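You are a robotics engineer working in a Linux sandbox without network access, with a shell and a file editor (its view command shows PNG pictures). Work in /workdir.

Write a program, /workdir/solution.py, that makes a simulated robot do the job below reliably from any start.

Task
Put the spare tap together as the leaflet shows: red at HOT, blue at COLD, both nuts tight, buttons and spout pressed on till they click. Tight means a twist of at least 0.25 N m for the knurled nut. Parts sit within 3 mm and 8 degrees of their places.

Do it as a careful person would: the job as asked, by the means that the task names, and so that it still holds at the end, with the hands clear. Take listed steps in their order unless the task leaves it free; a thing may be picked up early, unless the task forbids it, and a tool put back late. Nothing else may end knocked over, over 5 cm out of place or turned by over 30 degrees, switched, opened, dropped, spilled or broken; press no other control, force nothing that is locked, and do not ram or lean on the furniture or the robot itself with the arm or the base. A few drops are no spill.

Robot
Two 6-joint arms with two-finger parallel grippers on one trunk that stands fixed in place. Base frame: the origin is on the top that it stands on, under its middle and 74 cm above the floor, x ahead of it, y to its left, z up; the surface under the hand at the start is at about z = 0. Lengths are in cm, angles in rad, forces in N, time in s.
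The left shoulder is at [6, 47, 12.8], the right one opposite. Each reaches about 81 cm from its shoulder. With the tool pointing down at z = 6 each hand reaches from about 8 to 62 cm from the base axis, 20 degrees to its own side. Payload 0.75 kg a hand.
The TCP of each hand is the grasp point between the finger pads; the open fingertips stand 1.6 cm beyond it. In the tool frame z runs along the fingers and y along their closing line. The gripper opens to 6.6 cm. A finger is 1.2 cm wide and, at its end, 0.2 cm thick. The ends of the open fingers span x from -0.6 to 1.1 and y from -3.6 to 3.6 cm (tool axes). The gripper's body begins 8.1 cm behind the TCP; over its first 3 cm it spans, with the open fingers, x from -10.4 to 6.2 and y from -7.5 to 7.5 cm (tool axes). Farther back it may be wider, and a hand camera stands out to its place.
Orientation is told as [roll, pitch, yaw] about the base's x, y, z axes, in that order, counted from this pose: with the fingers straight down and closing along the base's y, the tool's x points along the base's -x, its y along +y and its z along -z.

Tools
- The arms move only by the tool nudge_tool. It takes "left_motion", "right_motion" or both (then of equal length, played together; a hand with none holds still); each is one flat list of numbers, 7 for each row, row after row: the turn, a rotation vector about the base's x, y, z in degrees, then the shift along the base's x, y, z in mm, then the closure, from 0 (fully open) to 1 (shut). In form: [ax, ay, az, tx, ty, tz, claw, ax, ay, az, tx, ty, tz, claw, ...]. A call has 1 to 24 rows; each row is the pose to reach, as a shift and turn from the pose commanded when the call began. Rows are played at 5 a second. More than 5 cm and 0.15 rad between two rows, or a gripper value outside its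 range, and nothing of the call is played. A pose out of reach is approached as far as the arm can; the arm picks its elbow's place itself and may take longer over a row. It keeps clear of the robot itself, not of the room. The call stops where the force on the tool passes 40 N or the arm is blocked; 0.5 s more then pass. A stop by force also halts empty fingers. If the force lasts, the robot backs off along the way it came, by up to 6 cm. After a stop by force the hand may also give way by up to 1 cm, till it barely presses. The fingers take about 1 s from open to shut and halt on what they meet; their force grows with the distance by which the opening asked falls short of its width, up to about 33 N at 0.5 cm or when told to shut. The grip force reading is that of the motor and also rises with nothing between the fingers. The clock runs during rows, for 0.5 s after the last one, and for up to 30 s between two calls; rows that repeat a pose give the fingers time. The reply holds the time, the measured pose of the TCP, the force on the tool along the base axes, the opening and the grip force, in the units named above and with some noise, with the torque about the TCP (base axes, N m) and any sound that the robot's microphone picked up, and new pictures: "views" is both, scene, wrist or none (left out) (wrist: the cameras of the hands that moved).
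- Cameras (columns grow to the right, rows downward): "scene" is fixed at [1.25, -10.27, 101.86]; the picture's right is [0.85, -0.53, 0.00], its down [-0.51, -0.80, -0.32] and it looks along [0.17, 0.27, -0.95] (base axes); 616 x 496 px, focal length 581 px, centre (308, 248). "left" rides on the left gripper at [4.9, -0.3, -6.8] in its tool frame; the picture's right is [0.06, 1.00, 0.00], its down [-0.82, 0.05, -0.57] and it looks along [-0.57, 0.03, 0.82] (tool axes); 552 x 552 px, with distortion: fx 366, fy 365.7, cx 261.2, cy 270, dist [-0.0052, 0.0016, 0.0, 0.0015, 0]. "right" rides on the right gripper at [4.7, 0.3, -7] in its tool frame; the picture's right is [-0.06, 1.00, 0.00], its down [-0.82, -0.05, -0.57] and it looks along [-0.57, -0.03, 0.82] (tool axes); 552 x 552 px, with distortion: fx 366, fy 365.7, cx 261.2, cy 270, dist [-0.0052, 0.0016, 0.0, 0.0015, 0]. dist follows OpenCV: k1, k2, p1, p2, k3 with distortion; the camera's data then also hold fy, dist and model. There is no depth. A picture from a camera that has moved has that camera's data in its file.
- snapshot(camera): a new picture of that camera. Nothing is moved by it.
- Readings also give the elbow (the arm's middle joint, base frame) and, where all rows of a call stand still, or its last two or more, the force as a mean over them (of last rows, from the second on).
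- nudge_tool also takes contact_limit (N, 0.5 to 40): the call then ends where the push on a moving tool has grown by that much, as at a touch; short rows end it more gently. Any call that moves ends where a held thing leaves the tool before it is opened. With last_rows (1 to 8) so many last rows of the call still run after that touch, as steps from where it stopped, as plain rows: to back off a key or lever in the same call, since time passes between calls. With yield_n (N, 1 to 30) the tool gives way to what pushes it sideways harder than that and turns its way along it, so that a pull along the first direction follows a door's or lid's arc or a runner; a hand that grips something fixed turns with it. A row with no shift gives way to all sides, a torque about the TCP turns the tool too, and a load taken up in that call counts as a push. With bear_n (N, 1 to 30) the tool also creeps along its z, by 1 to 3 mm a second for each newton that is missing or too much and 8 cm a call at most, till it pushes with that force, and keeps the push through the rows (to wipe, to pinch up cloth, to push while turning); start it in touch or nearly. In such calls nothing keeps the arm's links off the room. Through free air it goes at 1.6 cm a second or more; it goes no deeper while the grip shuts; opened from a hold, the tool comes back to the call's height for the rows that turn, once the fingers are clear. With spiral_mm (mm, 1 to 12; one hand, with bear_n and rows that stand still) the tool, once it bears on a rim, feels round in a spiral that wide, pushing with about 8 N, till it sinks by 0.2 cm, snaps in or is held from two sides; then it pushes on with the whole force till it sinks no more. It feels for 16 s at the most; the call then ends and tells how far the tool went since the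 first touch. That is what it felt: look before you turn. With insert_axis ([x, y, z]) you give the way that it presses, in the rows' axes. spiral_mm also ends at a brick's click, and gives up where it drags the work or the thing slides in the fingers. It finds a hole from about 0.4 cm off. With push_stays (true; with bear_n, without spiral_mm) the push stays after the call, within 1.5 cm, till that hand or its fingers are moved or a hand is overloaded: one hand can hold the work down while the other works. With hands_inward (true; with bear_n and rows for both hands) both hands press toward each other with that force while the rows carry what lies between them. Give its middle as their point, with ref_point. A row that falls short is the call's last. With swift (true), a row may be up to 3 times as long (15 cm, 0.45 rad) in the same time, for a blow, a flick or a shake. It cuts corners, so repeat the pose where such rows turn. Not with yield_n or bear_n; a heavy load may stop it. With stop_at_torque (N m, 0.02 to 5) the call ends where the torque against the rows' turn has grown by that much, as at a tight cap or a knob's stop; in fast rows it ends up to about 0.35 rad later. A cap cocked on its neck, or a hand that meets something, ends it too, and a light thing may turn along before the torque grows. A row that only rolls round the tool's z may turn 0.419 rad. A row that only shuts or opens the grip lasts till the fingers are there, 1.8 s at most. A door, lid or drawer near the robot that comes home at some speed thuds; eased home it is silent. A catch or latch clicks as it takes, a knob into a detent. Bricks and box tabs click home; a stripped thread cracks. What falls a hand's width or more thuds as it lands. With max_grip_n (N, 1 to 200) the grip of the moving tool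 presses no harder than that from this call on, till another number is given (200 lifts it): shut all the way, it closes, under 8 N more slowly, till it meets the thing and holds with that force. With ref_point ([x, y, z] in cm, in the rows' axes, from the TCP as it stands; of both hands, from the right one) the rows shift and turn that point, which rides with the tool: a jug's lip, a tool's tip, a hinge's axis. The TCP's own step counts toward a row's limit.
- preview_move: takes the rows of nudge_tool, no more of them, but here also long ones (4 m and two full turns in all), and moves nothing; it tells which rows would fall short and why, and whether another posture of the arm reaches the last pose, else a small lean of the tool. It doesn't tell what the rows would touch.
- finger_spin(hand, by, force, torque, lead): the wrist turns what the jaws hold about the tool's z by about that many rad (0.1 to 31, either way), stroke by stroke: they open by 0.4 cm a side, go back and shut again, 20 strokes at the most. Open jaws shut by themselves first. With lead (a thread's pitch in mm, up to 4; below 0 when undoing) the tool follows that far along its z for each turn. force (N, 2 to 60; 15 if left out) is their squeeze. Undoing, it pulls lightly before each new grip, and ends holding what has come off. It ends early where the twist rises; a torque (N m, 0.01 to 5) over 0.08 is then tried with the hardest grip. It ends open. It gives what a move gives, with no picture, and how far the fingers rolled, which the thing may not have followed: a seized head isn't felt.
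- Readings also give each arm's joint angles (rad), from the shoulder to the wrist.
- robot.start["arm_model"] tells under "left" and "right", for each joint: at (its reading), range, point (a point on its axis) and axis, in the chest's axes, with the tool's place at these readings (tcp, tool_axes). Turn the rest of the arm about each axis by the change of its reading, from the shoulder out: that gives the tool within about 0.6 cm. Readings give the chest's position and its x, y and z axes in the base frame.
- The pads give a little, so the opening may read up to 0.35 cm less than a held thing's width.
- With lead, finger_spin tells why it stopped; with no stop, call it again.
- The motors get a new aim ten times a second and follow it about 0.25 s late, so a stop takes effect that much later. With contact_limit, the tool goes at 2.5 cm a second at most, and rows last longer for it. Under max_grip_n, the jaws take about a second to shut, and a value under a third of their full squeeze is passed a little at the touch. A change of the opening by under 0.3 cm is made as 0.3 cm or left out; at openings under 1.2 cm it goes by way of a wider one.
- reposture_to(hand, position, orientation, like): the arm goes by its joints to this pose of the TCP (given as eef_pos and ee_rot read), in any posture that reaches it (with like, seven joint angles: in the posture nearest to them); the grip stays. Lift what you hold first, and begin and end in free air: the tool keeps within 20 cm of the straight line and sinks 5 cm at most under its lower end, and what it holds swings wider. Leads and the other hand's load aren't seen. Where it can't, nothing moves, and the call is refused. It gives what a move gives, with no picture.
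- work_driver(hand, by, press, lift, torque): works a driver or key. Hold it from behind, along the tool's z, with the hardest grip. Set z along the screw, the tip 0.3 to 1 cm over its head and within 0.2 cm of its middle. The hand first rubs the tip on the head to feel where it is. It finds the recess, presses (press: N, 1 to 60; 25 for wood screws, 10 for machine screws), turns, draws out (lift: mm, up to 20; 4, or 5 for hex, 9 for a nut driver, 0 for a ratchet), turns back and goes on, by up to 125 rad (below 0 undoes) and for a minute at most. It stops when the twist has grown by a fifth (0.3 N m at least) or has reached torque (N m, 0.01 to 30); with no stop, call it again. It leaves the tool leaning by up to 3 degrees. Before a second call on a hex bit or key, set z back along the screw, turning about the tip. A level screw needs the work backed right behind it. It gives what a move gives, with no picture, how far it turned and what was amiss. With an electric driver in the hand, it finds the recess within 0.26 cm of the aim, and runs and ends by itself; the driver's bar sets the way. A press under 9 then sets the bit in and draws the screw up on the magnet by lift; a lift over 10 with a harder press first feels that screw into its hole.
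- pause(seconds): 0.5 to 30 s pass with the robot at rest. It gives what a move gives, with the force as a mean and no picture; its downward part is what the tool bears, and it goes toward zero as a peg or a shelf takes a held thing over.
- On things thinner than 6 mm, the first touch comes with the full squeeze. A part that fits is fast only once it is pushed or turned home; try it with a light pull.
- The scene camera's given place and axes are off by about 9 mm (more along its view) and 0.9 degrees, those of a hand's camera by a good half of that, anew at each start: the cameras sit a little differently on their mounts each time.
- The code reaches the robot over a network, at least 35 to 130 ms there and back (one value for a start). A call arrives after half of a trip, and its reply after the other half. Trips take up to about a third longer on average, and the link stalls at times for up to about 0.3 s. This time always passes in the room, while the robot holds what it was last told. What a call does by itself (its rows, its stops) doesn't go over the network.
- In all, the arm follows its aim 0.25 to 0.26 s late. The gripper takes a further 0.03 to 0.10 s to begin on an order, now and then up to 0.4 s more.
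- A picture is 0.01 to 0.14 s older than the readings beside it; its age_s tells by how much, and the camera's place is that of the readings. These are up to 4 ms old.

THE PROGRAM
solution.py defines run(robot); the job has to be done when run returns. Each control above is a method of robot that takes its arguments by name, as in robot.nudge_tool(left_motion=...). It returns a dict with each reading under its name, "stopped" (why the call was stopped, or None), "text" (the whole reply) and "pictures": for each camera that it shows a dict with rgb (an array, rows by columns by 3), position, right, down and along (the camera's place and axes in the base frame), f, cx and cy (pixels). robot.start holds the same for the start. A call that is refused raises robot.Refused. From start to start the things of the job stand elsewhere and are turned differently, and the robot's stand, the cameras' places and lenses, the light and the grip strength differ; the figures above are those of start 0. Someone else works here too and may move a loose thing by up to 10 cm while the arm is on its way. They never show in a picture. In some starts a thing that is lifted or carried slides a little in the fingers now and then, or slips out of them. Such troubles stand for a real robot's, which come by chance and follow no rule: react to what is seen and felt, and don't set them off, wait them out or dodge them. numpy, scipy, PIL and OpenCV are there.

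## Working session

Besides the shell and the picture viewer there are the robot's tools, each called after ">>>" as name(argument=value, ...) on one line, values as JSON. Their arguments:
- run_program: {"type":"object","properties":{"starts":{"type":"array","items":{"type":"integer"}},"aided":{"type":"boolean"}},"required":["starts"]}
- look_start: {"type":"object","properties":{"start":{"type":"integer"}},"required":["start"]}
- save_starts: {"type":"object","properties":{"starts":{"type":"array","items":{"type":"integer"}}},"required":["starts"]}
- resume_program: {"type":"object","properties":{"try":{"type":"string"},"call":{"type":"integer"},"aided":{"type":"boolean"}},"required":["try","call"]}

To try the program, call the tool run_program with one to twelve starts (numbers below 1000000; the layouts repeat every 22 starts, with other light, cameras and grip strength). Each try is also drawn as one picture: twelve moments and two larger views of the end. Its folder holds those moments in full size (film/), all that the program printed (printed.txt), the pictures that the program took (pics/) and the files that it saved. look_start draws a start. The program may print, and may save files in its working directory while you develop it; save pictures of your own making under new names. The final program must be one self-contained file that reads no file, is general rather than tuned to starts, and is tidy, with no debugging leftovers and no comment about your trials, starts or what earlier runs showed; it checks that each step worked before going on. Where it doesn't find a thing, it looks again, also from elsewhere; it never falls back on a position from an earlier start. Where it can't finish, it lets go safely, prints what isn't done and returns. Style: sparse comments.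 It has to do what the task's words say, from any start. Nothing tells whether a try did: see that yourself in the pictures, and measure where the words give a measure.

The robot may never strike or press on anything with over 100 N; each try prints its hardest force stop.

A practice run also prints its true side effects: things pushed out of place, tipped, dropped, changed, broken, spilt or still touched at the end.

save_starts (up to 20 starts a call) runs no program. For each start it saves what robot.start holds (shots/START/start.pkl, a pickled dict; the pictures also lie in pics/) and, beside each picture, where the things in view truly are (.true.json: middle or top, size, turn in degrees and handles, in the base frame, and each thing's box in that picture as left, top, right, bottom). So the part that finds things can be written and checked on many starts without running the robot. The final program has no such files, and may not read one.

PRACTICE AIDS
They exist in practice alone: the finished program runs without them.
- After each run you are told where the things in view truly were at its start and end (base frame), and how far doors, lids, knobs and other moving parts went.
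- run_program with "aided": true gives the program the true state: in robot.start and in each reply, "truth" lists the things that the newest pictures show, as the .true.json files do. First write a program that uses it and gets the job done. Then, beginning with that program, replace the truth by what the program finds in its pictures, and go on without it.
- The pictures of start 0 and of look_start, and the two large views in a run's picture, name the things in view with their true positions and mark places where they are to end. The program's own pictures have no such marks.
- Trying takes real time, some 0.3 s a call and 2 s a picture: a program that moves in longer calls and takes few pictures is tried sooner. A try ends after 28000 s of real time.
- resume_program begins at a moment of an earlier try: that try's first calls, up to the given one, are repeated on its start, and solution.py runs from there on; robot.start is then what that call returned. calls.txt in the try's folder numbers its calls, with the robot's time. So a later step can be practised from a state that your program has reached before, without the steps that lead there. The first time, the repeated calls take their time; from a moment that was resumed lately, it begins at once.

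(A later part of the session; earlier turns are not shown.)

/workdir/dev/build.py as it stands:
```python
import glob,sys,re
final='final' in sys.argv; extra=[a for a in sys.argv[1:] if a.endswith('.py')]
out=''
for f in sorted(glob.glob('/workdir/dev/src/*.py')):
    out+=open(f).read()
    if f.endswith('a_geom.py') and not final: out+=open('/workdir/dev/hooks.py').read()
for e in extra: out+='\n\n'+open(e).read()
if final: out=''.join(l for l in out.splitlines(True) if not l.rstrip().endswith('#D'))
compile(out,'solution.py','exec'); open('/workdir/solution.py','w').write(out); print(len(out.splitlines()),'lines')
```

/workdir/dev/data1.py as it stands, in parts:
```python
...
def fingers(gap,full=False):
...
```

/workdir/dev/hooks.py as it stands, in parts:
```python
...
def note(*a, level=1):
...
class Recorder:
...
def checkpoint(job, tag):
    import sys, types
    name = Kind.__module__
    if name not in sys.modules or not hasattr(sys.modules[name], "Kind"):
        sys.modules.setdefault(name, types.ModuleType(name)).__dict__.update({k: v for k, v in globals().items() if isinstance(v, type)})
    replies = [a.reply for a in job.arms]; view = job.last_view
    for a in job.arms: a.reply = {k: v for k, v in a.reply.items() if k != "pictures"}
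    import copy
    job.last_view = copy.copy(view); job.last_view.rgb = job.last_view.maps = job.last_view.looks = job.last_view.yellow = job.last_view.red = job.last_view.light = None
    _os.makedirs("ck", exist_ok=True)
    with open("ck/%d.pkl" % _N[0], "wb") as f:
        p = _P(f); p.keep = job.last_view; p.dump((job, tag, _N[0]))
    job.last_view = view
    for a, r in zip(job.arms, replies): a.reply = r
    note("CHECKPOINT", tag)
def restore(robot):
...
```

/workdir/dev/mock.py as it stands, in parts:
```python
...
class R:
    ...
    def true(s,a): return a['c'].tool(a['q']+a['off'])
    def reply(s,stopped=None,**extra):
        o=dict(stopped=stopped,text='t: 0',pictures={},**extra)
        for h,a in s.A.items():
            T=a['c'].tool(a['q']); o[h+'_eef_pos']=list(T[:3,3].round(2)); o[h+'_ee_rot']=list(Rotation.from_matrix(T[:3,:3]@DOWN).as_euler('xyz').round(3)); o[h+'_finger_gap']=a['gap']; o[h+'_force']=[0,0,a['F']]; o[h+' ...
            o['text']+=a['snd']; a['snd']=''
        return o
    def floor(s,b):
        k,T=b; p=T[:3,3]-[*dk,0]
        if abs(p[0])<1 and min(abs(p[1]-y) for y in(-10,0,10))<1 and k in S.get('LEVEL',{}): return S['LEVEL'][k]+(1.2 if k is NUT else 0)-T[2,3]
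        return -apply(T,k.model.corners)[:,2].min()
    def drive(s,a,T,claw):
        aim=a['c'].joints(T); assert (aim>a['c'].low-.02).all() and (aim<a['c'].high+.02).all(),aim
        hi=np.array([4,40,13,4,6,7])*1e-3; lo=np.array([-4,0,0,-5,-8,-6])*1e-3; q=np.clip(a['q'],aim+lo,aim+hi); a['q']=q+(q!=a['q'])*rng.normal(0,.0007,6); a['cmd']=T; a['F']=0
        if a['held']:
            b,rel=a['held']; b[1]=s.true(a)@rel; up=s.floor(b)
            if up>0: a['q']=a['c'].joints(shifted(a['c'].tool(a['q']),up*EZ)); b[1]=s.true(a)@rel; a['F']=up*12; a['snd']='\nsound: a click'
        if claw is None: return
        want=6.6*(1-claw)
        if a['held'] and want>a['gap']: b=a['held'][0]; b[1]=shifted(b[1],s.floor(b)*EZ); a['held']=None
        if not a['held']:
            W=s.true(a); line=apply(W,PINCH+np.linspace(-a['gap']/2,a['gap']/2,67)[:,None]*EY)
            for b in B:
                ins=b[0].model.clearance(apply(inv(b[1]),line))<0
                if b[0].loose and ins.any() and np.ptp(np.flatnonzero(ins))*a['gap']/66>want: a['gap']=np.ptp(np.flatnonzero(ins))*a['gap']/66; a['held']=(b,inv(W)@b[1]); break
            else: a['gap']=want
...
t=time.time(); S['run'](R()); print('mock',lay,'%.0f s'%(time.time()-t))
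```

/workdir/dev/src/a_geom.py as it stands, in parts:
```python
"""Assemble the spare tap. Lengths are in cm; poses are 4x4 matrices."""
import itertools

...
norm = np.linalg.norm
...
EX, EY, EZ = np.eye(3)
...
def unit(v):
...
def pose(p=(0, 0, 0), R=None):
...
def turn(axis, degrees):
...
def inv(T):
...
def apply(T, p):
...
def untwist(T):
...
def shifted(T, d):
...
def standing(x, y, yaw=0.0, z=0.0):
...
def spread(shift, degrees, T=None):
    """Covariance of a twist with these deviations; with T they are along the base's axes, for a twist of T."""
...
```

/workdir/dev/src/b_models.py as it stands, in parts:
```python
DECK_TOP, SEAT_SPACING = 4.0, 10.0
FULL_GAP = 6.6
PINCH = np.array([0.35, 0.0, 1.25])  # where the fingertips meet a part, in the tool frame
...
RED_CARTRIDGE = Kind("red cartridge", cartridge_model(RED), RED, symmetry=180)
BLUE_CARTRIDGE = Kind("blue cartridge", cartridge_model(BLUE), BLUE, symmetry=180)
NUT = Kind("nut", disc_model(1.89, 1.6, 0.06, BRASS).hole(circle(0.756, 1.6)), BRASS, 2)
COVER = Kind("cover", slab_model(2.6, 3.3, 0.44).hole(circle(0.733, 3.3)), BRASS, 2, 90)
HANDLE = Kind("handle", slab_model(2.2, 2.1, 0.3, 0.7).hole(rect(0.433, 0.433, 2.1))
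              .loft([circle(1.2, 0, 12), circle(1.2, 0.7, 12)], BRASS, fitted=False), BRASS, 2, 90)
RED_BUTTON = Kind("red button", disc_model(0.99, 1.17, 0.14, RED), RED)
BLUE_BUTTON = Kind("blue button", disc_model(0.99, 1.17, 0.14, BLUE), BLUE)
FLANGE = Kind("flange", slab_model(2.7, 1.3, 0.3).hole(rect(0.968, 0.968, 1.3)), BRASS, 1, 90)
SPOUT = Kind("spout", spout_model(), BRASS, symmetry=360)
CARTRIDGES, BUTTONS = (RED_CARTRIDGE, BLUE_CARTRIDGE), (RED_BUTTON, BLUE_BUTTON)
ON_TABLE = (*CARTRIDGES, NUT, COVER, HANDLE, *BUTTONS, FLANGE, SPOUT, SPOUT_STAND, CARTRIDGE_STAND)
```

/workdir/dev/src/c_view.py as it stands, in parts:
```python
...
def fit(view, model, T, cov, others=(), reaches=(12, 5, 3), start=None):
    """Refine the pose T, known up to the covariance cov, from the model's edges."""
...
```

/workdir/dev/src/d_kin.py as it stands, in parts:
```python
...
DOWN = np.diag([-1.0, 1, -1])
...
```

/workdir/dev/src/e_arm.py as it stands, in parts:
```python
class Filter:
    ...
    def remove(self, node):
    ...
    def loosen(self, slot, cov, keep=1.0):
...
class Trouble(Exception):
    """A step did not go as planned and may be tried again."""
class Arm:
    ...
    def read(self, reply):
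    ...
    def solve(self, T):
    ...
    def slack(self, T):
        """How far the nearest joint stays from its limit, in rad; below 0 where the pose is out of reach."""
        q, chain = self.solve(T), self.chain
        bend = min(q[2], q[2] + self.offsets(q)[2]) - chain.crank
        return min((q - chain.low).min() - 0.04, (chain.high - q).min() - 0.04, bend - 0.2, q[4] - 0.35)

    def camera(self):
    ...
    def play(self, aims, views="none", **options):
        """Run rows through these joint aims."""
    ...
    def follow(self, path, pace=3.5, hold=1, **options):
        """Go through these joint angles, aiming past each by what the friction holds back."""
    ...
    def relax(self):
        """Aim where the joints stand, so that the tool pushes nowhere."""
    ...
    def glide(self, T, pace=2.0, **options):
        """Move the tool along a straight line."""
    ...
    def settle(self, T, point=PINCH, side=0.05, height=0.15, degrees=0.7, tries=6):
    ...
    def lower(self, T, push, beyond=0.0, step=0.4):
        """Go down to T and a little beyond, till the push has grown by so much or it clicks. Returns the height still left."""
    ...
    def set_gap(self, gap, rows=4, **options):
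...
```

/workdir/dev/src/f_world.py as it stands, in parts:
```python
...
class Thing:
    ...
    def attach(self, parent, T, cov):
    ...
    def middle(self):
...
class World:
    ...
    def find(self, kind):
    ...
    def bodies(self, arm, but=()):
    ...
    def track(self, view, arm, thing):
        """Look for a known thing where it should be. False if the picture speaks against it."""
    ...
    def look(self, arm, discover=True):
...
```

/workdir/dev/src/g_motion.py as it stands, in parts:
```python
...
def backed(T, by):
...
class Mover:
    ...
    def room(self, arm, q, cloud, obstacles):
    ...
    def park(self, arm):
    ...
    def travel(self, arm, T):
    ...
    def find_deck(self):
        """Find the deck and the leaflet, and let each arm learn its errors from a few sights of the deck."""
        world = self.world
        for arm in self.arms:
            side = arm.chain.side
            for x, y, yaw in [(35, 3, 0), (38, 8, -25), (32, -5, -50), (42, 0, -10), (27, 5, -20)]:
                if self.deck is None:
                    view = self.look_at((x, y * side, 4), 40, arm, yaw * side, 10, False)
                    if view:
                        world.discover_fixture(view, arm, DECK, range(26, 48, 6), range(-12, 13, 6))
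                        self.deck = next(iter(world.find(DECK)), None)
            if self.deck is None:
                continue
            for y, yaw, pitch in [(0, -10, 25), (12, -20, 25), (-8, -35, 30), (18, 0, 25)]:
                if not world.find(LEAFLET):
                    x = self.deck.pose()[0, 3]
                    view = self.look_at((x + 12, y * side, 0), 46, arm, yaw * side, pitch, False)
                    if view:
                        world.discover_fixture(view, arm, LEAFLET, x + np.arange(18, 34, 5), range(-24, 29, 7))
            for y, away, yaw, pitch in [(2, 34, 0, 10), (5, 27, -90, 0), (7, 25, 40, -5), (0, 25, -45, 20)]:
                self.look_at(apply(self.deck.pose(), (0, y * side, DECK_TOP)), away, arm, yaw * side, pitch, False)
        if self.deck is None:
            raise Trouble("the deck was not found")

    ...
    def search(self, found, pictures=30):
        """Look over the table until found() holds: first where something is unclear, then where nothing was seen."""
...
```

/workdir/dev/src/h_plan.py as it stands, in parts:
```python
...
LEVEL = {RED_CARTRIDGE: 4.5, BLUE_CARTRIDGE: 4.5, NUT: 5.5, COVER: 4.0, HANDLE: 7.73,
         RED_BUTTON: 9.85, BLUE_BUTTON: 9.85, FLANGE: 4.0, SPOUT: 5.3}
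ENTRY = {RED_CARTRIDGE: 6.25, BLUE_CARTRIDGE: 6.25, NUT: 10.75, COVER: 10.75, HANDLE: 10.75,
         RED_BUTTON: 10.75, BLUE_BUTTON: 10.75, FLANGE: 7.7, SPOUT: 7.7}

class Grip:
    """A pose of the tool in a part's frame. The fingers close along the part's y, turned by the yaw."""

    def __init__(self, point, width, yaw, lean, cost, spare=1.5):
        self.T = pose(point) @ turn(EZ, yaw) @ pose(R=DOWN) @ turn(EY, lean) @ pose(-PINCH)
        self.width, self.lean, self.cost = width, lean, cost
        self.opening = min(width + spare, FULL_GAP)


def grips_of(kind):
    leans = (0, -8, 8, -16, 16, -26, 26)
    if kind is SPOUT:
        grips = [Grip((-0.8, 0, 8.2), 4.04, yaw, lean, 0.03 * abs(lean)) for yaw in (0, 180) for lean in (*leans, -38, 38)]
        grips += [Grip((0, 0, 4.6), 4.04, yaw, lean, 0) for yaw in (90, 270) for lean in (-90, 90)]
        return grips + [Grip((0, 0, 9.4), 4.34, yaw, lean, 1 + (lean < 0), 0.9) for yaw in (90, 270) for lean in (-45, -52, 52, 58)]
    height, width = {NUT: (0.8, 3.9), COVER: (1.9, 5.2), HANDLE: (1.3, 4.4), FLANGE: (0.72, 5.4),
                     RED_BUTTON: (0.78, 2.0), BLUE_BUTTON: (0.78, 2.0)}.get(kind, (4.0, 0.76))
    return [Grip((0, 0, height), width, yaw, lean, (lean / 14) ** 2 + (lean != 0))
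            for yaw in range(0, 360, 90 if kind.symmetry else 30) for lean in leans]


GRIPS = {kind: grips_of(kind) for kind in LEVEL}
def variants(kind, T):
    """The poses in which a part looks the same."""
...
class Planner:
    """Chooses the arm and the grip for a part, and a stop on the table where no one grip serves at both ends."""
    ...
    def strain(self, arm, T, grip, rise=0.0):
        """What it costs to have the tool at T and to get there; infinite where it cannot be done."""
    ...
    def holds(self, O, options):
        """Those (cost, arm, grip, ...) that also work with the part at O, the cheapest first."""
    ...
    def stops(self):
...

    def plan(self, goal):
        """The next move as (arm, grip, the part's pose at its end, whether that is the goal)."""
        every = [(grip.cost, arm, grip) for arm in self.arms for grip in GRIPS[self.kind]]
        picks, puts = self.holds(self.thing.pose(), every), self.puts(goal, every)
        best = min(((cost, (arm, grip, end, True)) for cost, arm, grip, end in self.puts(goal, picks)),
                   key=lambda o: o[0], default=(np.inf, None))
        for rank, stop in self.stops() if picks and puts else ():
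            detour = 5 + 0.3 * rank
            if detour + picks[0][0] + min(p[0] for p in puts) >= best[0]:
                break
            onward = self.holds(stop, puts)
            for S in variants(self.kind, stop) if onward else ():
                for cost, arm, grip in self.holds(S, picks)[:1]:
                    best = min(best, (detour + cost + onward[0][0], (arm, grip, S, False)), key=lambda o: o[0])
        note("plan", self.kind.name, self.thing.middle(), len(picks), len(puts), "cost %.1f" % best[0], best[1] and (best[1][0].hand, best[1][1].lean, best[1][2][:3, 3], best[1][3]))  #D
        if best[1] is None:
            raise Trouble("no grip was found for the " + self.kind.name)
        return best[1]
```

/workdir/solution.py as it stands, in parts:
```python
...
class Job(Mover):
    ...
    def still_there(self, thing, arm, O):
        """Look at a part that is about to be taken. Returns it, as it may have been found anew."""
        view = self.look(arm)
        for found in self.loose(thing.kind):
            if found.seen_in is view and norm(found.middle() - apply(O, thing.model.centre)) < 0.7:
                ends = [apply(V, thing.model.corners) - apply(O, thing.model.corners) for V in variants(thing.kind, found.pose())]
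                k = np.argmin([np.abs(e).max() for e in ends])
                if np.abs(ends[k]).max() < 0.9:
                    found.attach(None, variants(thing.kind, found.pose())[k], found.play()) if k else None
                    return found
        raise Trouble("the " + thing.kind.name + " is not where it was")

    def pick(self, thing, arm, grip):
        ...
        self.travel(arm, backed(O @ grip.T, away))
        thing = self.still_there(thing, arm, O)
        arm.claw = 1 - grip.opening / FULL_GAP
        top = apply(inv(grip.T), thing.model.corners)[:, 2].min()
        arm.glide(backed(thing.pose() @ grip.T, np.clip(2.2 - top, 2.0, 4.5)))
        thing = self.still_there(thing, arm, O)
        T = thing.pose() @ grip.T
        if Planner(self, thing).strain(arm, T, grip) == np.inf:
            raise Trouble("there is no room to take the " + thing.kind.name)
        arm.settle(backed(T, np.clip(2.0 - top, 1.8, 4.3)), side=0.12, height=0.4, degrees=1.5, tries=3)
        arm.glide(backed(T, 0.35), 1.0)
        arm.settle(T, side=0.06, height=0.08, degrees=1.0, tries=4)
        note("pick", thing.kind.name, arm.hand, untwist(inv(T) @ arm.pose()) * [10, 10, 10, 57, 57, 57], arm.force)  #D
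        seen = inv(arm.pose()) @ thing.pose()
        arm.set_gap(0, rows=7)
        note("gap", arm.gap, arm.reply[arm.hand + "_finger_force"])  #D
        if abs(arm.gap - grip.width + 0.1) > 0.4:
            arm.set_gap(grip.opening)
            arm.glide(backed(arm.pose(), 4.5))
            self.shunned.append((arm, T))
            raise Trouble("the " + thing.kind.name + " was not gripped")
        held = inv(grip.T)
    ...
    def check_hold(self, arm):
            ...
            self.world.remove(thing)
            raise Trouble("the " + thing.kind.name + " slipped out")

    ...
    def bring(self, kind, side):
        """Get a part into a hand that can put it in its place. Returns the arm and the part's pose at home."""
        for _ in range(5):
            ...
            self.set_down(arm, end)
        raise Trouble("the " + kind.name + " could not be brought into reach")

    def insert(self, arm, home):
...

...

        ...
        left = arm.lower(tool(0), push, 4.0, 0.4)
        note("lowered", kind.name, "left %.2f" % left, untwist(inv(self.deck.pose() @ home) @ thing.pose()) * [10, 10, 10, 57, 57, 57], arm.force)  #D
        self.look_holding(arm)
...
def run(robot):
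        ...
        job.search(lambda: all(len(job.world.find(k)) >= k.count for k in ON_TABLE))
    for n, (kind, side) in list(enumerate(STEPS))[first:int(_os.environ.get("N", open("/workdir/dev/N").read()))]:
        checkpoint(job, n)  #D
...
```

```bash
cd /workdir && python - <<'E'
def sub(f,a,b,n=1):
    s=open(f).read(); assert a in s,(f,a); open(f,'w').write(s.replace(a,b,n))
f='dev/src/h_plan.py'
sub(f,"Grip((0, 0, 9.4), 4.34, yaw, lean, 1 + (lean < 0), 0.9) for yaw in (90, 270) for lean in (-45, -52, 52, 58)]","Grip((0, 0, 9.6), 4.34, yaw, lean, 1 + (lean > 0), 0.7) for yaw in (90, 270) for lean in (-60, -52, 40, 52)]")
s=open(f).read()
s=s[:s.index("    def plan(self, goal):")]+'''    def plan(self, goal, aside=False):
        """The next move as (arm, grip, the part's pose at its end, whether that is the goal)."""
        every = [(grip.cost, arm, grip) for arm in self.arms for grip in GRIPS[self.kind]]
        picks = self.holds(self.thing.pose(), every)
        puts = self.puts(goal, every)
        best = min(((cost, (arm, grip, end, True)) for cost, arm, grip, end in self.puts(goal, [] if aside else picks)),
                   key=lambda o: o[0], default=(np.inf, None))
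        for rank, stop in self.stops() if picks and puts else ():
            detour = 5 + 0.3 * rank
            if detour + picks[0][0] + min(p[0] for p in puts) >= best[0]:
                break
            onward = self.holds(stop, puts)
            for S in variants(self.kind, stop) if onward else ():
                for cost, arm, grip in self.holds(S, picks)[:1]:
                    best = min(best, (detour + cost + onward[0][0], (arm, grip, S, False)), key=lambda o: o[0])
        note("plan", self.kind.name, self.thing.middle(), len(picks), len(puts), "cost %.1f" % best[0], best[1] and (best[1][0].hand, best[1][1].lean, best[1][2][:3, 3], best[1][3]))  #D
        if best[1] is None:
            raise Trouble("no grip was found for the " + self.kind.name)
        return best[1]
'''
open(f,'w').write(s)
E
cat > dev/src/i_job.py <<'E'


# ---------------------------------------------------------------- handling

class Handler(Mover):
    """Takes parts up and puts them down."""

    def __init__(self, robot):
        super().__init__(robot)
        self.shunned = []

    def loose(self, kind):
        return [t for t in self.world.find(kind) if t.parent is None]

    def lose(self, thing):
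        self.world.doubts.append(thing.middle())
        self.world.remove(thing)

    def still_there(self, thing, arm, O):
        """Look at a part that is about to be taken. Returns it, as it may have been found anew."""
        view = self.look(arm)
        for found in self.loose(thing.kind):
            unchecked = found is thing and found.kind is SPOUT and found.visible < 0.6 and found.bare < 0.2
            if (found.seen_in is view or unchecked) and norm(found.middle() - apply(O, thing.model.centre)) < 0.7:
                poses = variants(thing.kind, found.pose())
                moved = [np.abs(apply(V, thing.model.corners) - apply(O, thing.model.corners)).max() for V in poses]
                if min(moved) < 0.9:
                    if np.argmin(moved):
                        found.attach(None, poses[np.argmin(moved)], found.play())
                    return found
        if thing in self.world.things and thing.seen_in is not view:
            self.shunned.append((arm, O @ arm.grip.T))
            self.lose(thing)
        raise Trouble("the " + thing.kind.name + " is not where it was")

    def pick(self, thing, arm, grip):
        O, arm.grip = thing.pose(), grip
        arm.claw = 1 - max(grip.opening, 4.5) / FULL_GAP
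        away = next((d for d in (9, 7.5, 6) if arm.slack(backed(O @ grip.T, d)) > 0), 4.5)
        self.travel(arm, backed(O @ grip.T, away))
        thing = self.still_there(thing, arm, O)
        arm.claw = 1 - grip.opening / FULL_GAP
        near = apply(inv(grip.T), thing.model.corners)
        top = near[norm(near[:, :2], axis=1) < 4, 2].min()
        arm.glide(backed(thing.pose() @ grip.T, np.clip(2.2 - top, 2.0, 4.5)))
        thing = self.still_there(thing, arm, O)
        T = thing.pose() @ grip.T
        if Planner(self, thing).strain(arm, T, grip) == np.inf:
            raise Trouble("there is no room to take the " + thing.kind.name)
        arm.settle(backed(T, np.clip(2.0 - top, 1.8, 4.3)), side=0.12, height=0.4, degrees=1.5, tries=3)
        arm.glide(backed(T, 0.35), 1.0)
        arm.settle(T, side=0.06, height=0.08, degrees=1.0, tries=4)
        note("pick", thing.kind.name, arm.hand, untwist(inv(T) @ arm.pose()) * [10, 10, 10, 57, 57, 57], arm.force)  #D
        seen = inv(arm.pose()) @ thing.pose()
        arm.set_gap(0, rows=7)
        note("gap", arm.gap, arm.reply[arm.hand + "_finger_force"])  #D
        if abs(arm.gap - grip.width + 0.1) > 0.4:
            self.shunned.append((arm, T))
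            raise Trouble("the " + thing.kind.name + " was not gripped")
        held = inv(grip.T)
        held[[0, 2], 3] = seen[[0, 2], 3]
        thing.attach(arm, arm.pose() @ held, spread(0.08, 1.5))
        arm.held, arm.held_gap = thing, arm.gap
        arm.glide(shifted(arm.pose(), 2.5 * EZ), 1.0)
        up = shifted(arm.pose(), 2 * EZ)
        arm.glide(up if arm.slack(up) > 0 else backed(arm.pose(), 2))
        if thing.kind is SPOUT:
            self.look_holding(arm)

    def check_hold(self, arm):
        thing = arm.held
        if thing and arm.gap < arm.held_gap - 0.45:
            arm.held = None
            self.lose(thing)
            raise Trouble("the " + thing.kind.name + " slipped out")

    def refind_held(self, arm, view):
        """Try the places to which a part may have slid or swung between the fingers."""
        thing, others, fits = arm.held, self.world.bodies(arm, [arm.held]), []
        swings = (0, 12, -12, 25, -25, 40, -40, 55, -55, 70, -70) if thing.kind is SPOUT else (0, 12, -12, 25, -25)
        for swing, slide in itertools.product(swings, (0, 0.4 * EX, -0.4 * EX, 0.4 * EZ)):
            local = pose(PINCH + slide) @ turn(EY, swing) @ pose(-PINCH) @ thing.local
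            fits.append(fit(view, thing.model, inv(arm.mount) @ local, spread(0.25, 5), others))
        found = max(fits, key=lambda f: f.quality * f.amount)
        note("refind", found.quality, found.amount)  #D
        if found.quality > 0.5 and found.amount > 10:
            thing.attach(arm, arm.camera() @ found.T, spread(0.15, 3))
            self.world.track(view, arm, thing)

    def look_holding(self, arm):
        self.check_hold(arm)
        thing = arm.held
        self.world.kalman.loosen(thing.slot, spread(0.03, 0.5))
        view = self.look(arm, False)
        if thing.seen_in is not view:
            self.refind_held(arm, view)
        note("held", thing.seen_in is view, untwist(inv(arm.grip.T) @ inv(thing.local)) * 0 + untwist(pose(-PINCH) @ thing.local @ arm.grip.T @ pose(PINCH)) * [10, 10, 10, 57, 57, 57], arm.gap)  #D

    def tool_for(self, arm, O):
        return O @ inv(arm.held.local)

    def release(self, arm, parent, O, cov):
        arm.relax()
        thing, arm.held = arm.held, None
        thing.attach(parent, O, cov)
        arm.set_gap(arm.grip.opening)

    def withdraw(self, arm, by=4.5):
        arm.glide(backed(arm.pose(), 1.5), 1.0)
        for d in (by, by - 1.5, by - 3):
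            if arm.slack(backed(arm.pose(), d)) > 0:
                return arm.glide(backed(arm.pose(), d))

    def set_down(self, arm, O):
        thing = arm.held
        rise = next((h for h in (4, 3, 2) if arm.slack(shifted(self.tool_for(arm, O), h * EZ)) > 0), 1.5)
        self.travel(arm, shifted(self.tool_for(arm, O), rise * EZ))
        self.look_holding(arm)
        arm.glide(shifted(self.tool_for(arm, O), 0.6 * EZ))
        arm.settle(shifted(self.tool_for(arm, O), 0.4 * EZ), side=0.3, degrees=1.0, tries=2)
        O = shifted(O, (thing.pose() - O)[:3, 3] * [1, 1, 0])
        arm.lower(self.tool_for(arm, O), 3, 0.3, 0.25)
        self.check_hold(arm)
        self.release(arm, None, O, spread([0.2, 0.2, 0.02], [0.3, 0.3, 3], O) + thing.play() * (thing.kind is SPOUT))
        self.withdraw(arm)
        self.look(arm)

    def recover(self):
        """Get the hands into free air after something went wrong."""
        for arm in self.arms:
            try:
                try:
                    self.check_hold(arm)
                except Trouble as trouble:
                    note("TROUBLE", trouble)  #D
                    pass
                if arm in self.parked:
                    continue
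                if arm.held is None and arm.claw > 0.9 and arm.gap > 0.3:
                    arm.set_gap(arm.gap + 1.0)
                for _ in range(3):
                    if self.room(arm, arm.q, self.cloud(arm), self.world.obstacles()) < 2.0:
                        arm.glide(shifted(arm.pose(), 2.5 * EZ) if arm.held else backed(arm.pose(), 2.5), 1.0)
            except Trouble as trouble:
                note("TROUBLE in recover", trouble)  #D
                continue


# --------------------------------------------------------------------- job

NUT_HOME, TIGHT = 5.0, 0.25
NUDGES = [(0, 0), (0, 0), (0.08, 0), (-0.08, 0), (0, 0.08), (0, -0.08)]


class Job(Handler):
    def __init__(self, robot):
        super().__init__(robot)
        self.placed = {}

    def home_of(self, kind, side):
        across = 90 if kind in CARTRIDGES else 0
        return self.deck.pose() @ standing(0, side * SEAT_SPACING, across, LEVEL[kind])

    def bring(self, kind, side):
        """Get a part into a hand that can put it in its place. Returns the arm and the part's pose at home."""
        for _ in range(5):
            goal = self.home_of(kind, side)
            arm = next((a for a in self.arms if a.held), None)
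            if arm:
                end, last = Planner(self, arm.held).carry(arm, goal if arm.held.kind is kind else None)
            else:
                if not self.search(lambda: self.loose(kind)):
                    raise Trouble("the " + kind.name + " was not found")
                thing = min(self.loose(kind), key=lambda t: norm(t.middle() - goal[:3, 3]))
                arm, grip, end, last = Planner(self, thing, self.shunned).plan(goal)
                self.pick(thing, arm, grip)
            if last:
                return arm, inv(self.deck.pose()) @ end
            self.set_down(arm, end)
        raise Trouble("the " + kind.name + " could not be brought into reach")

    def insert(self, arm, home, side):
        thing = arm.held
        kind, rise = thing.kind, ENTRY[thing.kind] - LEVEL[thing.kind]

        def tool(height, nudge=(0, 0)):
            return self.tool_for(arm, self.deck.pose() @ home @ pose((*nudge, height)))

        def height():
            return (inv(self.deck.pose() @ home) @ thing.pose())[2, 3]

        aside = unit(tool(0)[:3, 0] * [1, 1, 0])
        options = [shifted(tool(rise + h), aside * d) for h, d in ((3, 4), (2, 3), (3, 0), (2, 0))]
        cloud, obstacles = self.cloud(arm), self.world.obstacles()
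        self.travel(arm, next((T for T in options if arm.slack(T) > 0 and self.room(arm, arm.solve(T), cloud, obstacles) > 1.5),
                              tool(rise + 1.2)))
        self.look_holding(arm)
        if arm.slack(tool(0)) < -0.05:
            raise Trouble("the " + kind.name + " has turned in the fingers")
        arm.glide(tool(rise + 1.2))
        above, clicks = rise, arm.clicks
        for nudge in NUDGES:
            arm.glide(tool(above + 0.5, nudge), 1.0)
            self.look_holding(arm)
            arm.settle(tool(above + 0.3, nudge), thing.local[:3, 3], side=0.035, height=0.15, degrees=0.6, tries=8)
            note("entry", kind.name, untwist(inv(self.deck.pose() @ home) @ thing.pose()) * [10, 10, 10, 57, 57, 57])  #D
            arm.lower(tool(0, nudge), 7 if kind is NUT else 10, 2.0)
            note("lowered", kind.name, untwist(inv(self.deck.pose() @ home) @ thing.pose()) * [10, 10, 10, 57, 57, 57], arm.force)  #D
            self.look_holding(arm)
            if height() < SEATED.get(kind, 0.27):
                break
            above = min(height() + 0.2, rise)
        else:
            raise Trouble("the " + kind.name + " does not go on")
        thing.clicked = arm.clicks > clicks
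        self.placed[kind, side] = thing
        self.release(arm, self.deck, self.deck.pose() @ home @ pose(height() * EZ * (kind in SEATED)), spread([0.05, 0.05, 0.05], 1.0))
        self.withdraw(arm, 7)
        self.look(arm)
        note("placed", kind.name, thing.seen_in is self.last_view, untwist(inv(home) @ thing.local) * [10, 10, 10, 57, 57, 57])  #D

    def stance(self, thing, point, tip, leans, gap, cost):
        """The best arm and tool pose that bring a tip of the tool to a point from above."""
        planner, grip, options = Planner(self, thing), Grip((0, 0, 0), gap, 0, 0, 0, 0), []
        for arm, lean in itertools.product(self.arms, leans):
            axis = unit(np.cross(point - arm.chain.shoulder, EZ))
            for yaw in range(0, 360, 10):
                T = pose(point) @ turn(axis, lean) @ turn(EZ, yaw) @ pose(R=DOWN) @ pose(-np.array(tip))
                options.append((cost(arm, T) + 0.6 * lean + (arm in self.parked), arm, T))
        least, best = np.inf, None
        for price, arm, T in sorted(options, key=lambda o: o[0]):
            if price < least and price + planner.strain(arm, T, grip) < least:
                least, best = price + planner.strain(arm, T, grip), (arm, T)
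        if best is None:
            raise Trouble("the " + thing.kind.name + " is out of reach")
        return best

    def stroke(self, arm):
        """Turn the gripped nut as far as the wrist goes. Returns the most twist that it bore, if it met a stop."""
        while arm.q[5] < arm.chain.high[5] - 0.3:
            by = min(arm.chain.high[5] - 0.15 - arm.q[5], 2.8)
            goal = arm.solve(shifted(arm.pose(), -0.03 * by * EZ))
            goal[[0, 3, 5]] = arm.q[[0, 3, 5]] + [0, 0, by]
            try:
                arm.follow([goal], stop_at_torque=0.17)
            except Trouble:
                if "tor" not in str(arm.reply["stopped"]) and "twist" not in str(arm.reply["stopped"]):
                    raise
            note("turned", "%.2f" % arm.q[5], arm.twist, (inv(self.deck.pose()) @ arm.pose())[:3, 3], arm.force, arm.gap)  #D
            if arm.reply["stopped"] or arm.twist > 0.17:
                twists = [0.0]
                for _ in range(min(12, int((arm.chain.high[5] - 0.02 - arm.aim[5]) / 0.02))):
                    arm.play([arm.aim + [0, 0, 0, 0, 0, 0.02]] * 2)
                    twists.append(arm.twist)
                    if min(twists[-2:]) > 1.5 * TIGHT:
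                        break
                note("twists", twists, arm.gap)  #D
                borne = max(map(min, zip(twists, twists[1:])), default=0.0)
                if borne > 0.17:
                    return borne
        return 0.0

    def tighten(self, nut, side):
        point, tip = apply(self.deck.pose(), (0, side * SEAT_SPACING, 6.05)), np.array([0.05, 0, PINCH[2]])
        arm, T = self.stance(nut, point, tip, (0, 1.5, 3, 4.5, 6, 8), 5.4, lambda a, T: 3 * abs(a.solve(T)[5] + 2.75))
        T = inv(self.deck.pose()) @ T
        arm.claw = 1 - 5.4 / FULL_GAP
        self.travel(arm, backed(self.deck.pose() @ T, 5.5))
        self.look(arm, False)
        arm.glide(backed(self.deck.pose() @ T, 0.4))
        for _ in range(8):
            arm.settle(self.deck.pose() @ T, tip, side=0.05, height=0.08, degrees=1.0, tries=5)
            arm.set_gap(0, rows=7)
            note("nut grip", arm.gap, (inv(self.deck.pose()) @ arm.pose())[:3, 3])  #D
            if abs(arm.gap - 3.9) > 0.3:
                raise Trouble("the nut was not gripped")
            twist = self.stroke(arm)
            if twist:
                arm.play([arm.aim - [0, 0, 0, 0, 0, 0.02]])
            arm.set_gap(5.4)
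            if twist > 1.15 * TIGHT:
                break
            arm.follow([arm.solve(self.deck.pose() @ T)])
        else:
            raise Trouble("the nut does not get tight")
        nut.attach(self.deck, self.deck.pose() @ standing(0, side * SEAT_SPACING, 0, NUT_HOME), spread(0.03, 0.3))
        self.withdraw(arm, 7)

    def press(self, thing):
        """Push a part home with the closed fingertips."""
        top, tip = thing.model.pieces[thing.kind is SPOUT][5][:, 2].max(), np.array([0.35, 0, 1.6])
        arm, T = self.stance(thing, apply(thing.pose(), top * EZ), tip, (0, 6, 12, 20, 30, 40), 0, lambda a, T: 0)
        T, clicks = inv(self.deck.pose()) @ T, arm.clicks
        arm.claw = 0.4
        self.travel(arm, shifted(self.deck.pose() @ T, 2.5 * EZ))
        self.look(arm, False)
        arm.set_gap(0, rows=6)
        arm.glide(shifted(self.deck.pose() @ T, 0.7 * EZ))
        arm.settle(shifted(self.deck.pose() @ T, 0.5 * EZ), tip, side=0.1, height=0.2, degrees=2, tries=3)
        left = arm.lower(self.deck.pose() @ T, 30, 5.0, 0.3)
        note("pressed", thing.kind.name, "left %.2f" % left, arm.force, arm.clicks - clicks)  #D
        thing.clicked = arm.clicks > clicks
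        arm.relax()
        arm.glide(shifted(arm.pose(), 2.5 * EZ), 1.0)
        if not thing.clicked:
            raise Trouble("the " + thing.kind.name + " did not click")

    def fit_part(self, kind, side):
        if (kind, side) not in self.placed:
            self.insert(*self.bring(kind, side), side)
        thing = self.placed[kind, side]
        if kind is NUT:
            self.tighten(thing, side)
        elif kind in (*BUTTONS, SPOUT) and not thing.clicked:
            self.press(thing)
        thing.fixed = True


STEPS = [(RED_CARTRIDGE, 1), (BLUE_CARTRIDGE, -1), (NUT, 1), (NUT, -1), (COVER, 1), (COVER, -1), (HANDLE, 1), (HANDLE, -1),
         (RED_BUTTON, 1), (BLUE_BUTTON, -1), (FLANGE, 0), (SPOUT, 0)]


def run(robot):
    robot = Recorder(robot)  #D
    job, first = restore(robot)  #D
    if job is None:  #D
        job, first = Job(robot), 0
        job.find_deck()
        job.search(lambda: all(len(job.world.find(k)) >= k.count for k in ON_TABLE))
    for n, (kind, side) in list(enumerate(STEPS))[first:int(_os.environ.get("N", open("/workdir/dev/N").read()))]:
        checkpoint(job, n)  #D
        for _ in range(4):
            try:
                job.fit_part(kind, side)
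                break
            except Trouble as trouble:
                note("TROUBLE", trouble)  #D
                job.recover()
        else:
            note("GAVE UP", kind.name)  #D
            break
    for arm in job.arms:
        job.park(arm)
    note("cpu", _time.process_time())  #D
E
python - <<'E'
def sub(f,a,b,n=1):
    s=open(f).read(); assert a in s,(f,a); open(f,'w').write(s.replace(a,b,n))
f='/workdir/dev/src/h_plan.py'
sub(f,"\n\nclass Grip:","SEATED = {RED_BUTTON: 0.6, BLUE_BUTTON: 0.6, SPOUT: 1.2}  # how high a push fit may stand before it is pressed\n\n\nclass Grip:")
open(f,'a').write('''
    def carry(self, arm, goal):
        """Where to take a part that is already held, as (its pose there, whether that is the goal)."""
        grip = copy.copy(arm.grip)
        grip.T = inv(self.thing.local)
        for _, _, _, end in self.puts(goal, [(0, arm, grip)]) if goal is not None else ():
            return end, True
        options = [(rank + self.strain(arm, S @ grip.T, grip), S) for rank, stop in self.stops() for S in variants(self.kind, stop)]
        cost, end = min(options, key=lambda o: o[0], default=(np.inf, None))
        if cost == np.inf:
            raise Trouble("there is no place to put the " + self.kind.name)
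        return end, False
''')
sub('/workdir/dev/src/a_geom.py',"import itertools","import copy\nimport itertools")
sub('/workdir/dev/src/i_job.py',"untwist(inv(arm.grip.T) @ inv(thing.local)) * 0 + ","")
# mock: nut torque
f='/workdir/dev/mock.py'
sub(f,"o[h+'_moment']=[0,0,0]","o[h+'_moment']=[0,0,0.4*(a['turns']>17)]")
sub(f,"q=np.clip(a['q'],aim+lo,aim+hi);","q=np.clip(a['q'],aim+lo,aim+hi); a['turns']=(a['turns']+max(q[5]-a['q'][5],0)*bool(a['held'] and a['held'][0][0] is NUT)) if s.true(a)[2,3]<9 else 0;")
sub(f,"+(1.2 if k is NUT else 0)","")
sub(f,"a['snd']='\\nsound: a click'","a['snd']='\\nsound: a click'*(b[0] in(SPOUT,*BUTTONS))")
E
echo 12 > dev/N; python dev/build.py; timeout 500 python dev/mock.py 4; grep -v '^~' /tmp/mock4/log.txt | grep -E 'plan|TROUBLE|GAVE|placed|twists|pressed|remove' | cut -c1-200
```

```text
1930 lines
mock 4 11 s
 31 plan red cartridge [27.51  3.32  3.1 ] 43 32 cost 0.2 ('left', 0, array([34.89, 10.02,  4.5 ]), True)
 62 placed red cartridge False [ 0.  0.  0. -0. -0.  0.]
 62 plan blue cartridge [19.52 -7.06  3.1 ] 38 32 cost 0.1 ('right', 0, array([34.9 , -9.97,  4.49]), True)
 93 placed blue cartridge False [ 0.  0.  0. -0. -0. -0.]
 93 plan nut [11.22 -3.27  0.8 ] 28 108 cost 1.7 ('left', 8, array([34.91, 10.03,  5.5 ]), True)
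 132 placed nut True [-0.02 -0.    0.01  0.02 -0.02 -0.01]
 139 TROUBLE the nut was not gripped
 148 TROUBLE the nut was not gripped
 157 TROUBLE the nut was not gripped
 166 TROUBLE the nut was not gripped
 170 GAVE UP nut
```

```bash
cd /workdir && python - <<'E'
def sub(f,a,b,n=1):
    s=open(f).read(); assert a in s,(f,a); open(f,'w').write(s.replace(a,b,n))
sub('/workdir/dev/mock.py',"            for b in B:\n                ins=","            for b in sorted(B,key=lambda b:-b[0].size):\n                ins=")
E
cat > dev/mk.sh <<'E'
#!/bin/bash
for l in "$@"; do (timeout 550 python /workdir/dev/mock.py $l 2>&1 | tail -8) & if (( ++i % 2 == 0 )); then wait; fi; done; wait
for l in "$@"; do echo "== $l"; grep -v '^~' /tmp/mock$l/log.txt | grep -E "${PAT:-plan|TROUBLE|GAVE|twists|pressed|remove}" | cut -c1-170; done
E
chmod +x dev/mk.sh; dev/mk.sh 4 12
```

```text
mock 12 29 s
mock 4 31 s
== 4
 31 plan red cartridge [27.51  3.32  3.1 ] 43 32 cost 0.2 ('left', 0, array([34.89, 10.02,  4.5 ]), True)
 62 plan blue cartridge [19.52 -7.06  3.1 ] 38 32 cost 0.1 ('right', 0, array([34.9 , -9.97,  4.49]), True)
 93 plan nut [11.22 -3.27  0.8 ] 28 108 cost 1.7 ('left', 8, array([34.91, 10.03,  5.5 ]), True)
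 162 twists [0.0, np.float64(0.4), np.float64(0.4)] 3.6000000000000005
 166 plan nut [ 20.43 -13.26   0.8 ] 90 108 cost 0.2 ('right', 0, array([34.92, -9.98,  5.49]), True)
 231 twists [0.0, np.float64(0.4), np.float64(0.4)] 3.681818181818182
 235 plan cover [42.22 21.41  1.65] 27 36 cost 0.2 ('left', 0, array([34.93, 10.02,  4.  ]), True)
 279 plan cover [42.32 -3.07  1.65] 8 36 cost 0.7 ('right', 0, array([34.92, -9.97,  3.99]), True)
 323 plan handle [29.64 29.63  1.05] 28 36 cost 0.2 ('left', 0, array([34.93, 10.03,  7.73]), True)
 358 plan handle [ 8.15 24.42  1.05] 26 36 cost 5.2 ('left', 26, array([34.92, -9.97,  7.73]), True)
 392 plan red button [16.04 21.23  0.58] 80 108 cost 1.2 ('left', 0, array([34.93, 10.03,  9.85]), True)
 418 plan blue button [21.54 17.33  0.58] 75 108 cost 7.2 ('left', -26, array([34.92, -9.97,  9.85]), True)
 443 plan flange [ 11.64 -17.86   0.65] 22 56 cost 1.8 ('right', 0, array([34.93,  0.03,  4.  ]), True)
 479 plan spout [ 29.01 -28.95   2.11] 2 24 cost 6.7 ('right', 90, array([  7.9 , -13.66,   2.17]), False)
 501 plan spout [ 14.98 -11.97   2.16] 6 24 cost 1.5 ('right', -60, array([34.93,  0.03,  5.3 ]), True)
== 12
 36 plan red cartridge [13.07 12.68  3.1 ] 30 28 cost 0.2 ('left', 0, array([40.07, 19.92,  4.5 ]), True)
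 65 plan blue cartridge [32.94  3.52  3.1 ] 36 48 cost 2.1 ('left', -8, array([40.01, -0.09,  4.5 ]), True)
 96 plan nut [19.27 15.34  0.8 ] 87 84 cost 0.2 ('left', 0, array([40.06, 19.9 ,  5.5 ]), True)
 162 twists [0.0, np.float64(0.4), np.float64(0.4)] 3.681818181818182
 166 plan nut [20.41 -9.85  0.8 ] 123 144 cost 2.0 ('right', 8, array([40.02, -0.1 ,  5.5 ]), True)
 231 TROUBLE the nut was not gripped
 262 twists [0.0, np.float64(0.4), np.float64(0.4)] 3.6000000000000005
 266 plan cover [48.86 23.88  1.65] 12 28 cost 0.4 ('left', 0, array([40.07, 19.91,  4.  ]), True)
 309 plan cover [49.8  38.47  1.65] 25 48 cost 2.6 ('left', 8, array([40.03, -0.1 ,  4.  ]), True)
 353 plan handle [39.5  36.89  1.05] 25 28 cost 0.2 ('left', 0, array([40.07, 19.9 ,  7.73]), True)
 391 plan handle [22.63 48.32  1.05] 19 48 cost 2.3 ('left', 8, array([40.03, -0.1 ,  7.73]), True)
 422 plan red button [30.68 25.01  0.58] 48 84 cost 1.6 ('left', 0, array([40.07, 19.9 ,  9.85]), True)
 449 plan blue button [15.2  31.44  0.58] 66 144 cost 3.4 ('left', 8, array([40.03, -0.1 ,  9.85]), True)
 474 plan flange [47.85  9.79  0.65] 1 28 cost 8.0 ('left', -16, array([40.05,  9.9 ,  4.  ]), True)
 512 plan spout [ 41.47 -26.58   2.7 ] 6 22 cost 6.9 ('right', 90, array([12.21, -1.73,  2.17]), False)
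 536 plan spout [19.51 -1.4   2.15] 8 22 cost 1.4 ('left', -60, array([40.04,  9.86,  5.3 ]), True)
```

>>> run_program(starts=[4,9,15])

```text
start 4: the program ran to its end; ended at 965 s after 614 calls; force stops 0; side effects: none; picture: runs/015_start4/film.png
truly, at the start (base frame, cm): red cartridge middle [27.6, 3.3, 3.2], turned -70.0 degrees; valve cover middle [42.4, -3.1, 1.7], turned -90.0 degrees; square handle middle [29.7, 29.6, 1.1], turned 101.0 degrees; blue cartridge middle [19.6, -7.1, 3.2], turned -122.0 degrees; valve cover middle [42.3, 21.4, 1.7], turned -168.0 degrees; square handle middle [8.2, 24.4, 1.1], turned 29.0 degrees; spout flange middle [11.7, -17.9, 0.7], turned 169.0 degrees; knurled nut middle [11.3, -3.3, 0.8], turned 15.0 degrees; red button middle [16.1, 21.2, 0.6], turned -54.0 degrees; knurled nut middle [20.5, -13.3, 0.8], turned -173.0 degrees; blue button middle [21.6, 17.3, 0.6], turned 47.0 degrees; tap spout middle [29.1, -29.0, 2.1], turned 59.0 degrees; cartridge stand middle [21.5, 7.0, 0.7], turned -90.0 degrees; spout stand middle [37.7, -27.0, 1.7], turned -90.0 degrees; leaflet middle [60.0, -0.5, 13.3], turned -94.0 degrees
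truly, at the end (base frame, cm): valve cover middle [34.9, -10.1, 5.7], turned -180.0 degrees; square handle middle [35.1, 10.0, 8.8], turned 89.0 degrees; valve cover middle [34.9, 10.0, 5.7], turned -180.0 degrees; square handle middle [35.1, -9.9, 8.8], turned -180.0 degrees; spout flange middle [11.7, -17.9, 0.7], turned 169.0 degrees; red button middle [35.0, 10.0, 10.6], turned -30.0 degrees; blue button middle [21.6, 17.3, 0.6], turned 47.0 degrees; tap spout middle [29.1, -29.0, 2.1], turned 59.0 degrees; spout stand middle [37.7, -27.0, 1.7], turned -90.0 degrees

start 9: the program ran to its end; ended at 920 s after 590 calls; force stops 0; side effects: none; picture: runs/015_start9/film.png
truly, at the start (base frame, cm): red cartridge middle [29.7, -12.3, 3.2], turned 94.0 degrees; valve cover middle [28.4, 27.5, 1.7], turned -113.0 degrees; square handle middle [20.2, 32.5, 1.1], turned 73.0 degrees; blue cartridge middle [51.7, 6.8, 3.2], turned -104.0 degrees; valve cover middle [48.5, 49.5, 1.7], turned 22.0 degrees; square handle middle [33.7, 44.7, 1.1], turned 10.0 degrees; spout flange middle [26.5, -23.4, 0.7], turned -17.0 degrees; knurled nut middle [11.4, 11.2, 0.8], turned -60.0 degrees; red button middle [32.9, 18.8, 0.6], turned -94.0 degrees; knurled nut middle [17.6, -4.4, 0.8], turned 52.0 degrees; blue button middle [20.0, 27.0, 0.6], turned -112.0 degrees; tap spout middle [45.0, -12.3, 2.6], turned 20.0 degrees; cartridge stand middle [26.5, 17.0, 0.7], turned -90.0 degrees; spout stand middle [42.7, -17.0, 1.7], turned -90.0 degrees; leaflet middle [65.4, 21.2, 13.3], turned -91.0 degrees
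truly, at the end (base frame, cm): valve cover middle [40.0, 20.0, 5.7], turned 0.0 degrees; square handle middle [40.1, 20.0, 8.8], turned -179.0 degrees; valve cover middle [40.0, 0.0, 5.7], turned 90.0 degrees; square handle middle [40.0, 0.0, 8.8], turned 90.0 degrees; spout flange middle [26.5, -23.4, 0.7], turned -17.0 degrees; red button middle [40.0, 20.0, 10.6], turned -119.0 degrees; blue button middle [20.0, 27.0, 0.6], turned -112.0 degrees; tap spout middle [45.0, -12.3, 2.6], turned 20.0 degrees; cartridge stand middle [26.5, 17.0, 0.7], turned -90.0 degrees

start 15: the program ran to its end; ended at 1186 s after 716 calls; force stops 0; side effects: none; picture: runs/015_start15/film.png
truly, at the start (base frame, cm): red cartridge middle [34.9, 25.5, 3.2], turned -131.0 degrees; valve cover middle [51.2, 36.4, 1.7], turned 119.0 degrees; square handle middle [23.8, 23.3, 1.1], turned 29.0 degrees; blue cartridge middle [49.4, -4.2, 3.2], turned -157.0 degrees; valve cover middle [48.2, 11.2, 1.7], turned -123.0 degrees; square handle middle [25.8, 42.5, 1.1], turned -151.0 degrees; spout flange middle [32.1, -6.4, 0.7], turned 178.0 degrees; knurled nut middle [21.9, 1.4, 0.8], turned 90.0 degrees; red button middle [19.8, 15.8, 0.6], turned 57.0 degrees; knurled nut middle [22.1, -15.0, 0.8], turned 58.0 degrees; blue button middle [30.8, 31.0, 0.6], turned -51.0 degrees; tap spout middle [47.1, -23.2, 6.5], turned -119.0 degrees; cartridge stand middle [26.5, 12.0, 0.7], turned -90.0 degrees; leaflet middle [64.6, 5.4, 13.3], turned -91.0 degrees; spout stand middle [49.7, -24.8, 1.7], turned -119.0 degrees
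truly, at the end (base frame, cm): valve cover middle [40.1, -5.0, 5.7], turned 90.0 degrees; square handle middle [40.1, 15.0, 8.8], turned 1.0 degrees; valve cover middle [40.0, 15.1, 5.7], turned -180.0 degrees; square handle middle [40.0, -5.0, 8.8], turned 0.0 degrees; spout flange middle [27.4, -2.3, 0.7], turned 178.0 degrees; red button middle [40.0, 15.0, 10.6], turned 146.0 degrees; blue button middle [30.8, 31.0, 0.6], turned -51.0 degrees; tap spout middle [47.1, -23.2, 6.5], turned -119.0 degrees; spout stand middle [49.7, -24.8, 1.7], turned -119.0 degrees
```

```bash
cd /workdir; cat > dev/lg.sh <<'E'
#!/bin/bash
# usage: lg.sh RUNPREFIX [from] [to]
for d in /workdir/runs/$1*; do echo "== $d"; grep -v '^~' $d/log.txt | awk -v a=${2:-0} -v b=${3:-99999} '$1>=a && $1<=b' | grep -E "${PAT:-TROUBLE|GAVE|twists|pressed|remove|TEXT|refind|REFUSED}" | sed -e 's/np.float64//g' -e 's/the commanded pose is now the measured one//' -e 's/(the readings are from after the stop)//' -e 's/  */ /g' | cut -c1-${W:-200}; tail -4 $d/printed.txt; done
E
chmod +x dev/lg.sh; dev/lg.sh 015;dev/lg.sh 016;dev/lg.sh 017
```

```text
== /workdir/runs/015_start15
 51 remove cartridge stand [ 48.24 -25.13 0.7 ]
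 62 remove cartridge stand [ 49.93 -22.12 0.7 ]
 75 remove cartridge stand [ 48.32 -25.22 0.7 ]
 95 remove handle [23.8 23.62 1.05]
 213 remove cartridge stand [ 50.33 -26.36 0.7 ]
 252 TEXT nudge_tool ['stopped in row 20 (left hand): the torque grew by the amount asked; ']
 264 twists [0.0, 0.1, 0.21, 0.18, 0.19, 0.28, 0.28, 0.33, 0.33, 0.32, 0.33, 0.38, 0.37] 3.92
 279 TEXT nudge_tool ['stopped in row 7 (right hand): the held thing left the tool; ']
 279 TROUBLE the arm was stopped
 279 remove nut [ 22.21 -14.85 3.37]
 279 TROUBLE the nut slipped out
 296 TEXT nudge_tool ['stopped in row 1 (right hand): the held thing left the tool; ']
 296 TROUBLE the arm was stopped
 296 remove nut [ 22.51 -15.2 3.67]
 296 TROUBLE the nut slipped out
 313 refind 0.5102703657051723 45.20957128468878
 369 TEXT nudge_tool ['stopped in row 5 (right hand): the torque grew by the amount asked; ']
 381 twists [0.0, 0.06, 0.07, 0.06, 0.02, 0.09, 0.09, 0.07, 0.0, 0.07, 0.03, 0.07, 0.07] 3.94
 394 TEXT nudge_tool ['stopped in row 16 (right hand): the torque grew by the amount asked; ']
 399 twists [0.0, 0.04, 0.22, 0.31, 0.38, 0.42] 3.89
 420 remove flange [32.3 -6.09 0.68]
 448 refind 0.6500591884813215 58.28525895521733
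 504 remove handle [28.37 -1.73 1.05]
 625 TEXT nudge_tool ['heard: snap']
 659 pressed red button left -1.18 [-6.1 4.6 6.8] 0
 661 TROUBLE the red button did not click
 676 pressed red button left 0.11 [-5.3 4.4 33.5] 0
 678 TROUBLE the red button did not click
 695 pressed red button left 0.17 [-2.3 2.7 30.7] 0
 697 TROUBLE the red button did not click
 713 pressed red button left 0.16 [-5.2 4.2 30.6] 0
 715 TROUBLE the red button did not click
 715 GAVE UP red button
== /workdir/runs/015_start4
 203 TEXT nudge_tool ['stopped in row 23 (left hand): the torque grew by the amount asked; ']
 211 twists [0.0, 0.03, 0.21, 0.28, 0.27, 0.33, 0.32, 0.38, 0.39] 3.92
 233 refind 0.4514973931390382 40.96271555199262
 236 refind 0.4359138126466454 28.77240755130205
 308 TEXT nudge_tool ['stopped in row 19 (right hand): the torque grew by the amount asked; ']
 320 twists [0.0, 0.13, 0.18, 0.21, 0.16, 0.21, 0.22, 0.29, 0.32, 0.3, 0.35, 0.33, 0.34] 3.9
 534 TEXT nudge_tool ['heard: snap']
 559 pressed red button left 0.17 [-2.7 4.6 30.6] 0
 561 TROUBLE the red button did not click
 577 pressed red button left 0.16 [-6.8 7.7 33.3] 0
 579 TROUBLE the red button did not click
 593 pressed red button left 0.16 [-5.1 7.7 32.8] 0
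 595 TROUBLE the red button did not click
 611 pressed red button left 0.20 [-6.1 7.3 33.3] 0
 613 TROUBLE the red button did not click
 613 GAVE UP red button
== /workdir/runs/015_start9
 188 twists [0.0, 0.34, 0.38, 0.53] 3.87
 274 TEXT nudge_tool ['stopped in row 5 (right hand): the torque grew by the amount asked; ']
 286 twists [0.0, 0.06, 0.03, 0.07, 0.02, 0.06, 0.05, 0.08, 0.04, 0.08, 0.05, 0.07, 0.04] 3.95
 288 TEXT nudge_tool ['stopped in row 8 (right hand): the held thing left the tool; ']
 288 TROUBLE the arm was stopped
 299 TEXT nudge_tool ['stopped in row 8 (right hand): the torque grew by the amount asked; ']
 306 twists [0.0, -0.01, 0.23, 0.33, 0.35, 0.35, 0.41, 0.48] 3.92
 516 TEXT nudge_tool ['heard: snap']
 537 pressed red button left -0.00 [-5. 6.2 32. ] 0
 539 TROUBLE the red button did not click
 554 pressed red button left 0.00 [-4.7 5.3 33.6] 0
 556 TROUBLE the red button did not click
 570 pressed red button left 0.03 [-6.2 3.8 31.2] 0
 572 TROUBLE the red button did not click
 587 pressed red button left 0.03 [-6.6 5.5 35.3] 0
 589 TROUBLE the red button did not click
 589 GAVE UP red button
== /workdir/runs/016*
== /workdir/runs/017*grep: /workdir/runs/016*/log.txt: No such file or directory
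tail: cannot open '/workdir/runs/016*/printed.txt' for reading: No such file or directory
grep: /workdir/runs/017*/log.txt: No such file or directory
tail: cannot open '/workdir/runs/017*/printed.txt' for reading: No such file or directory
```

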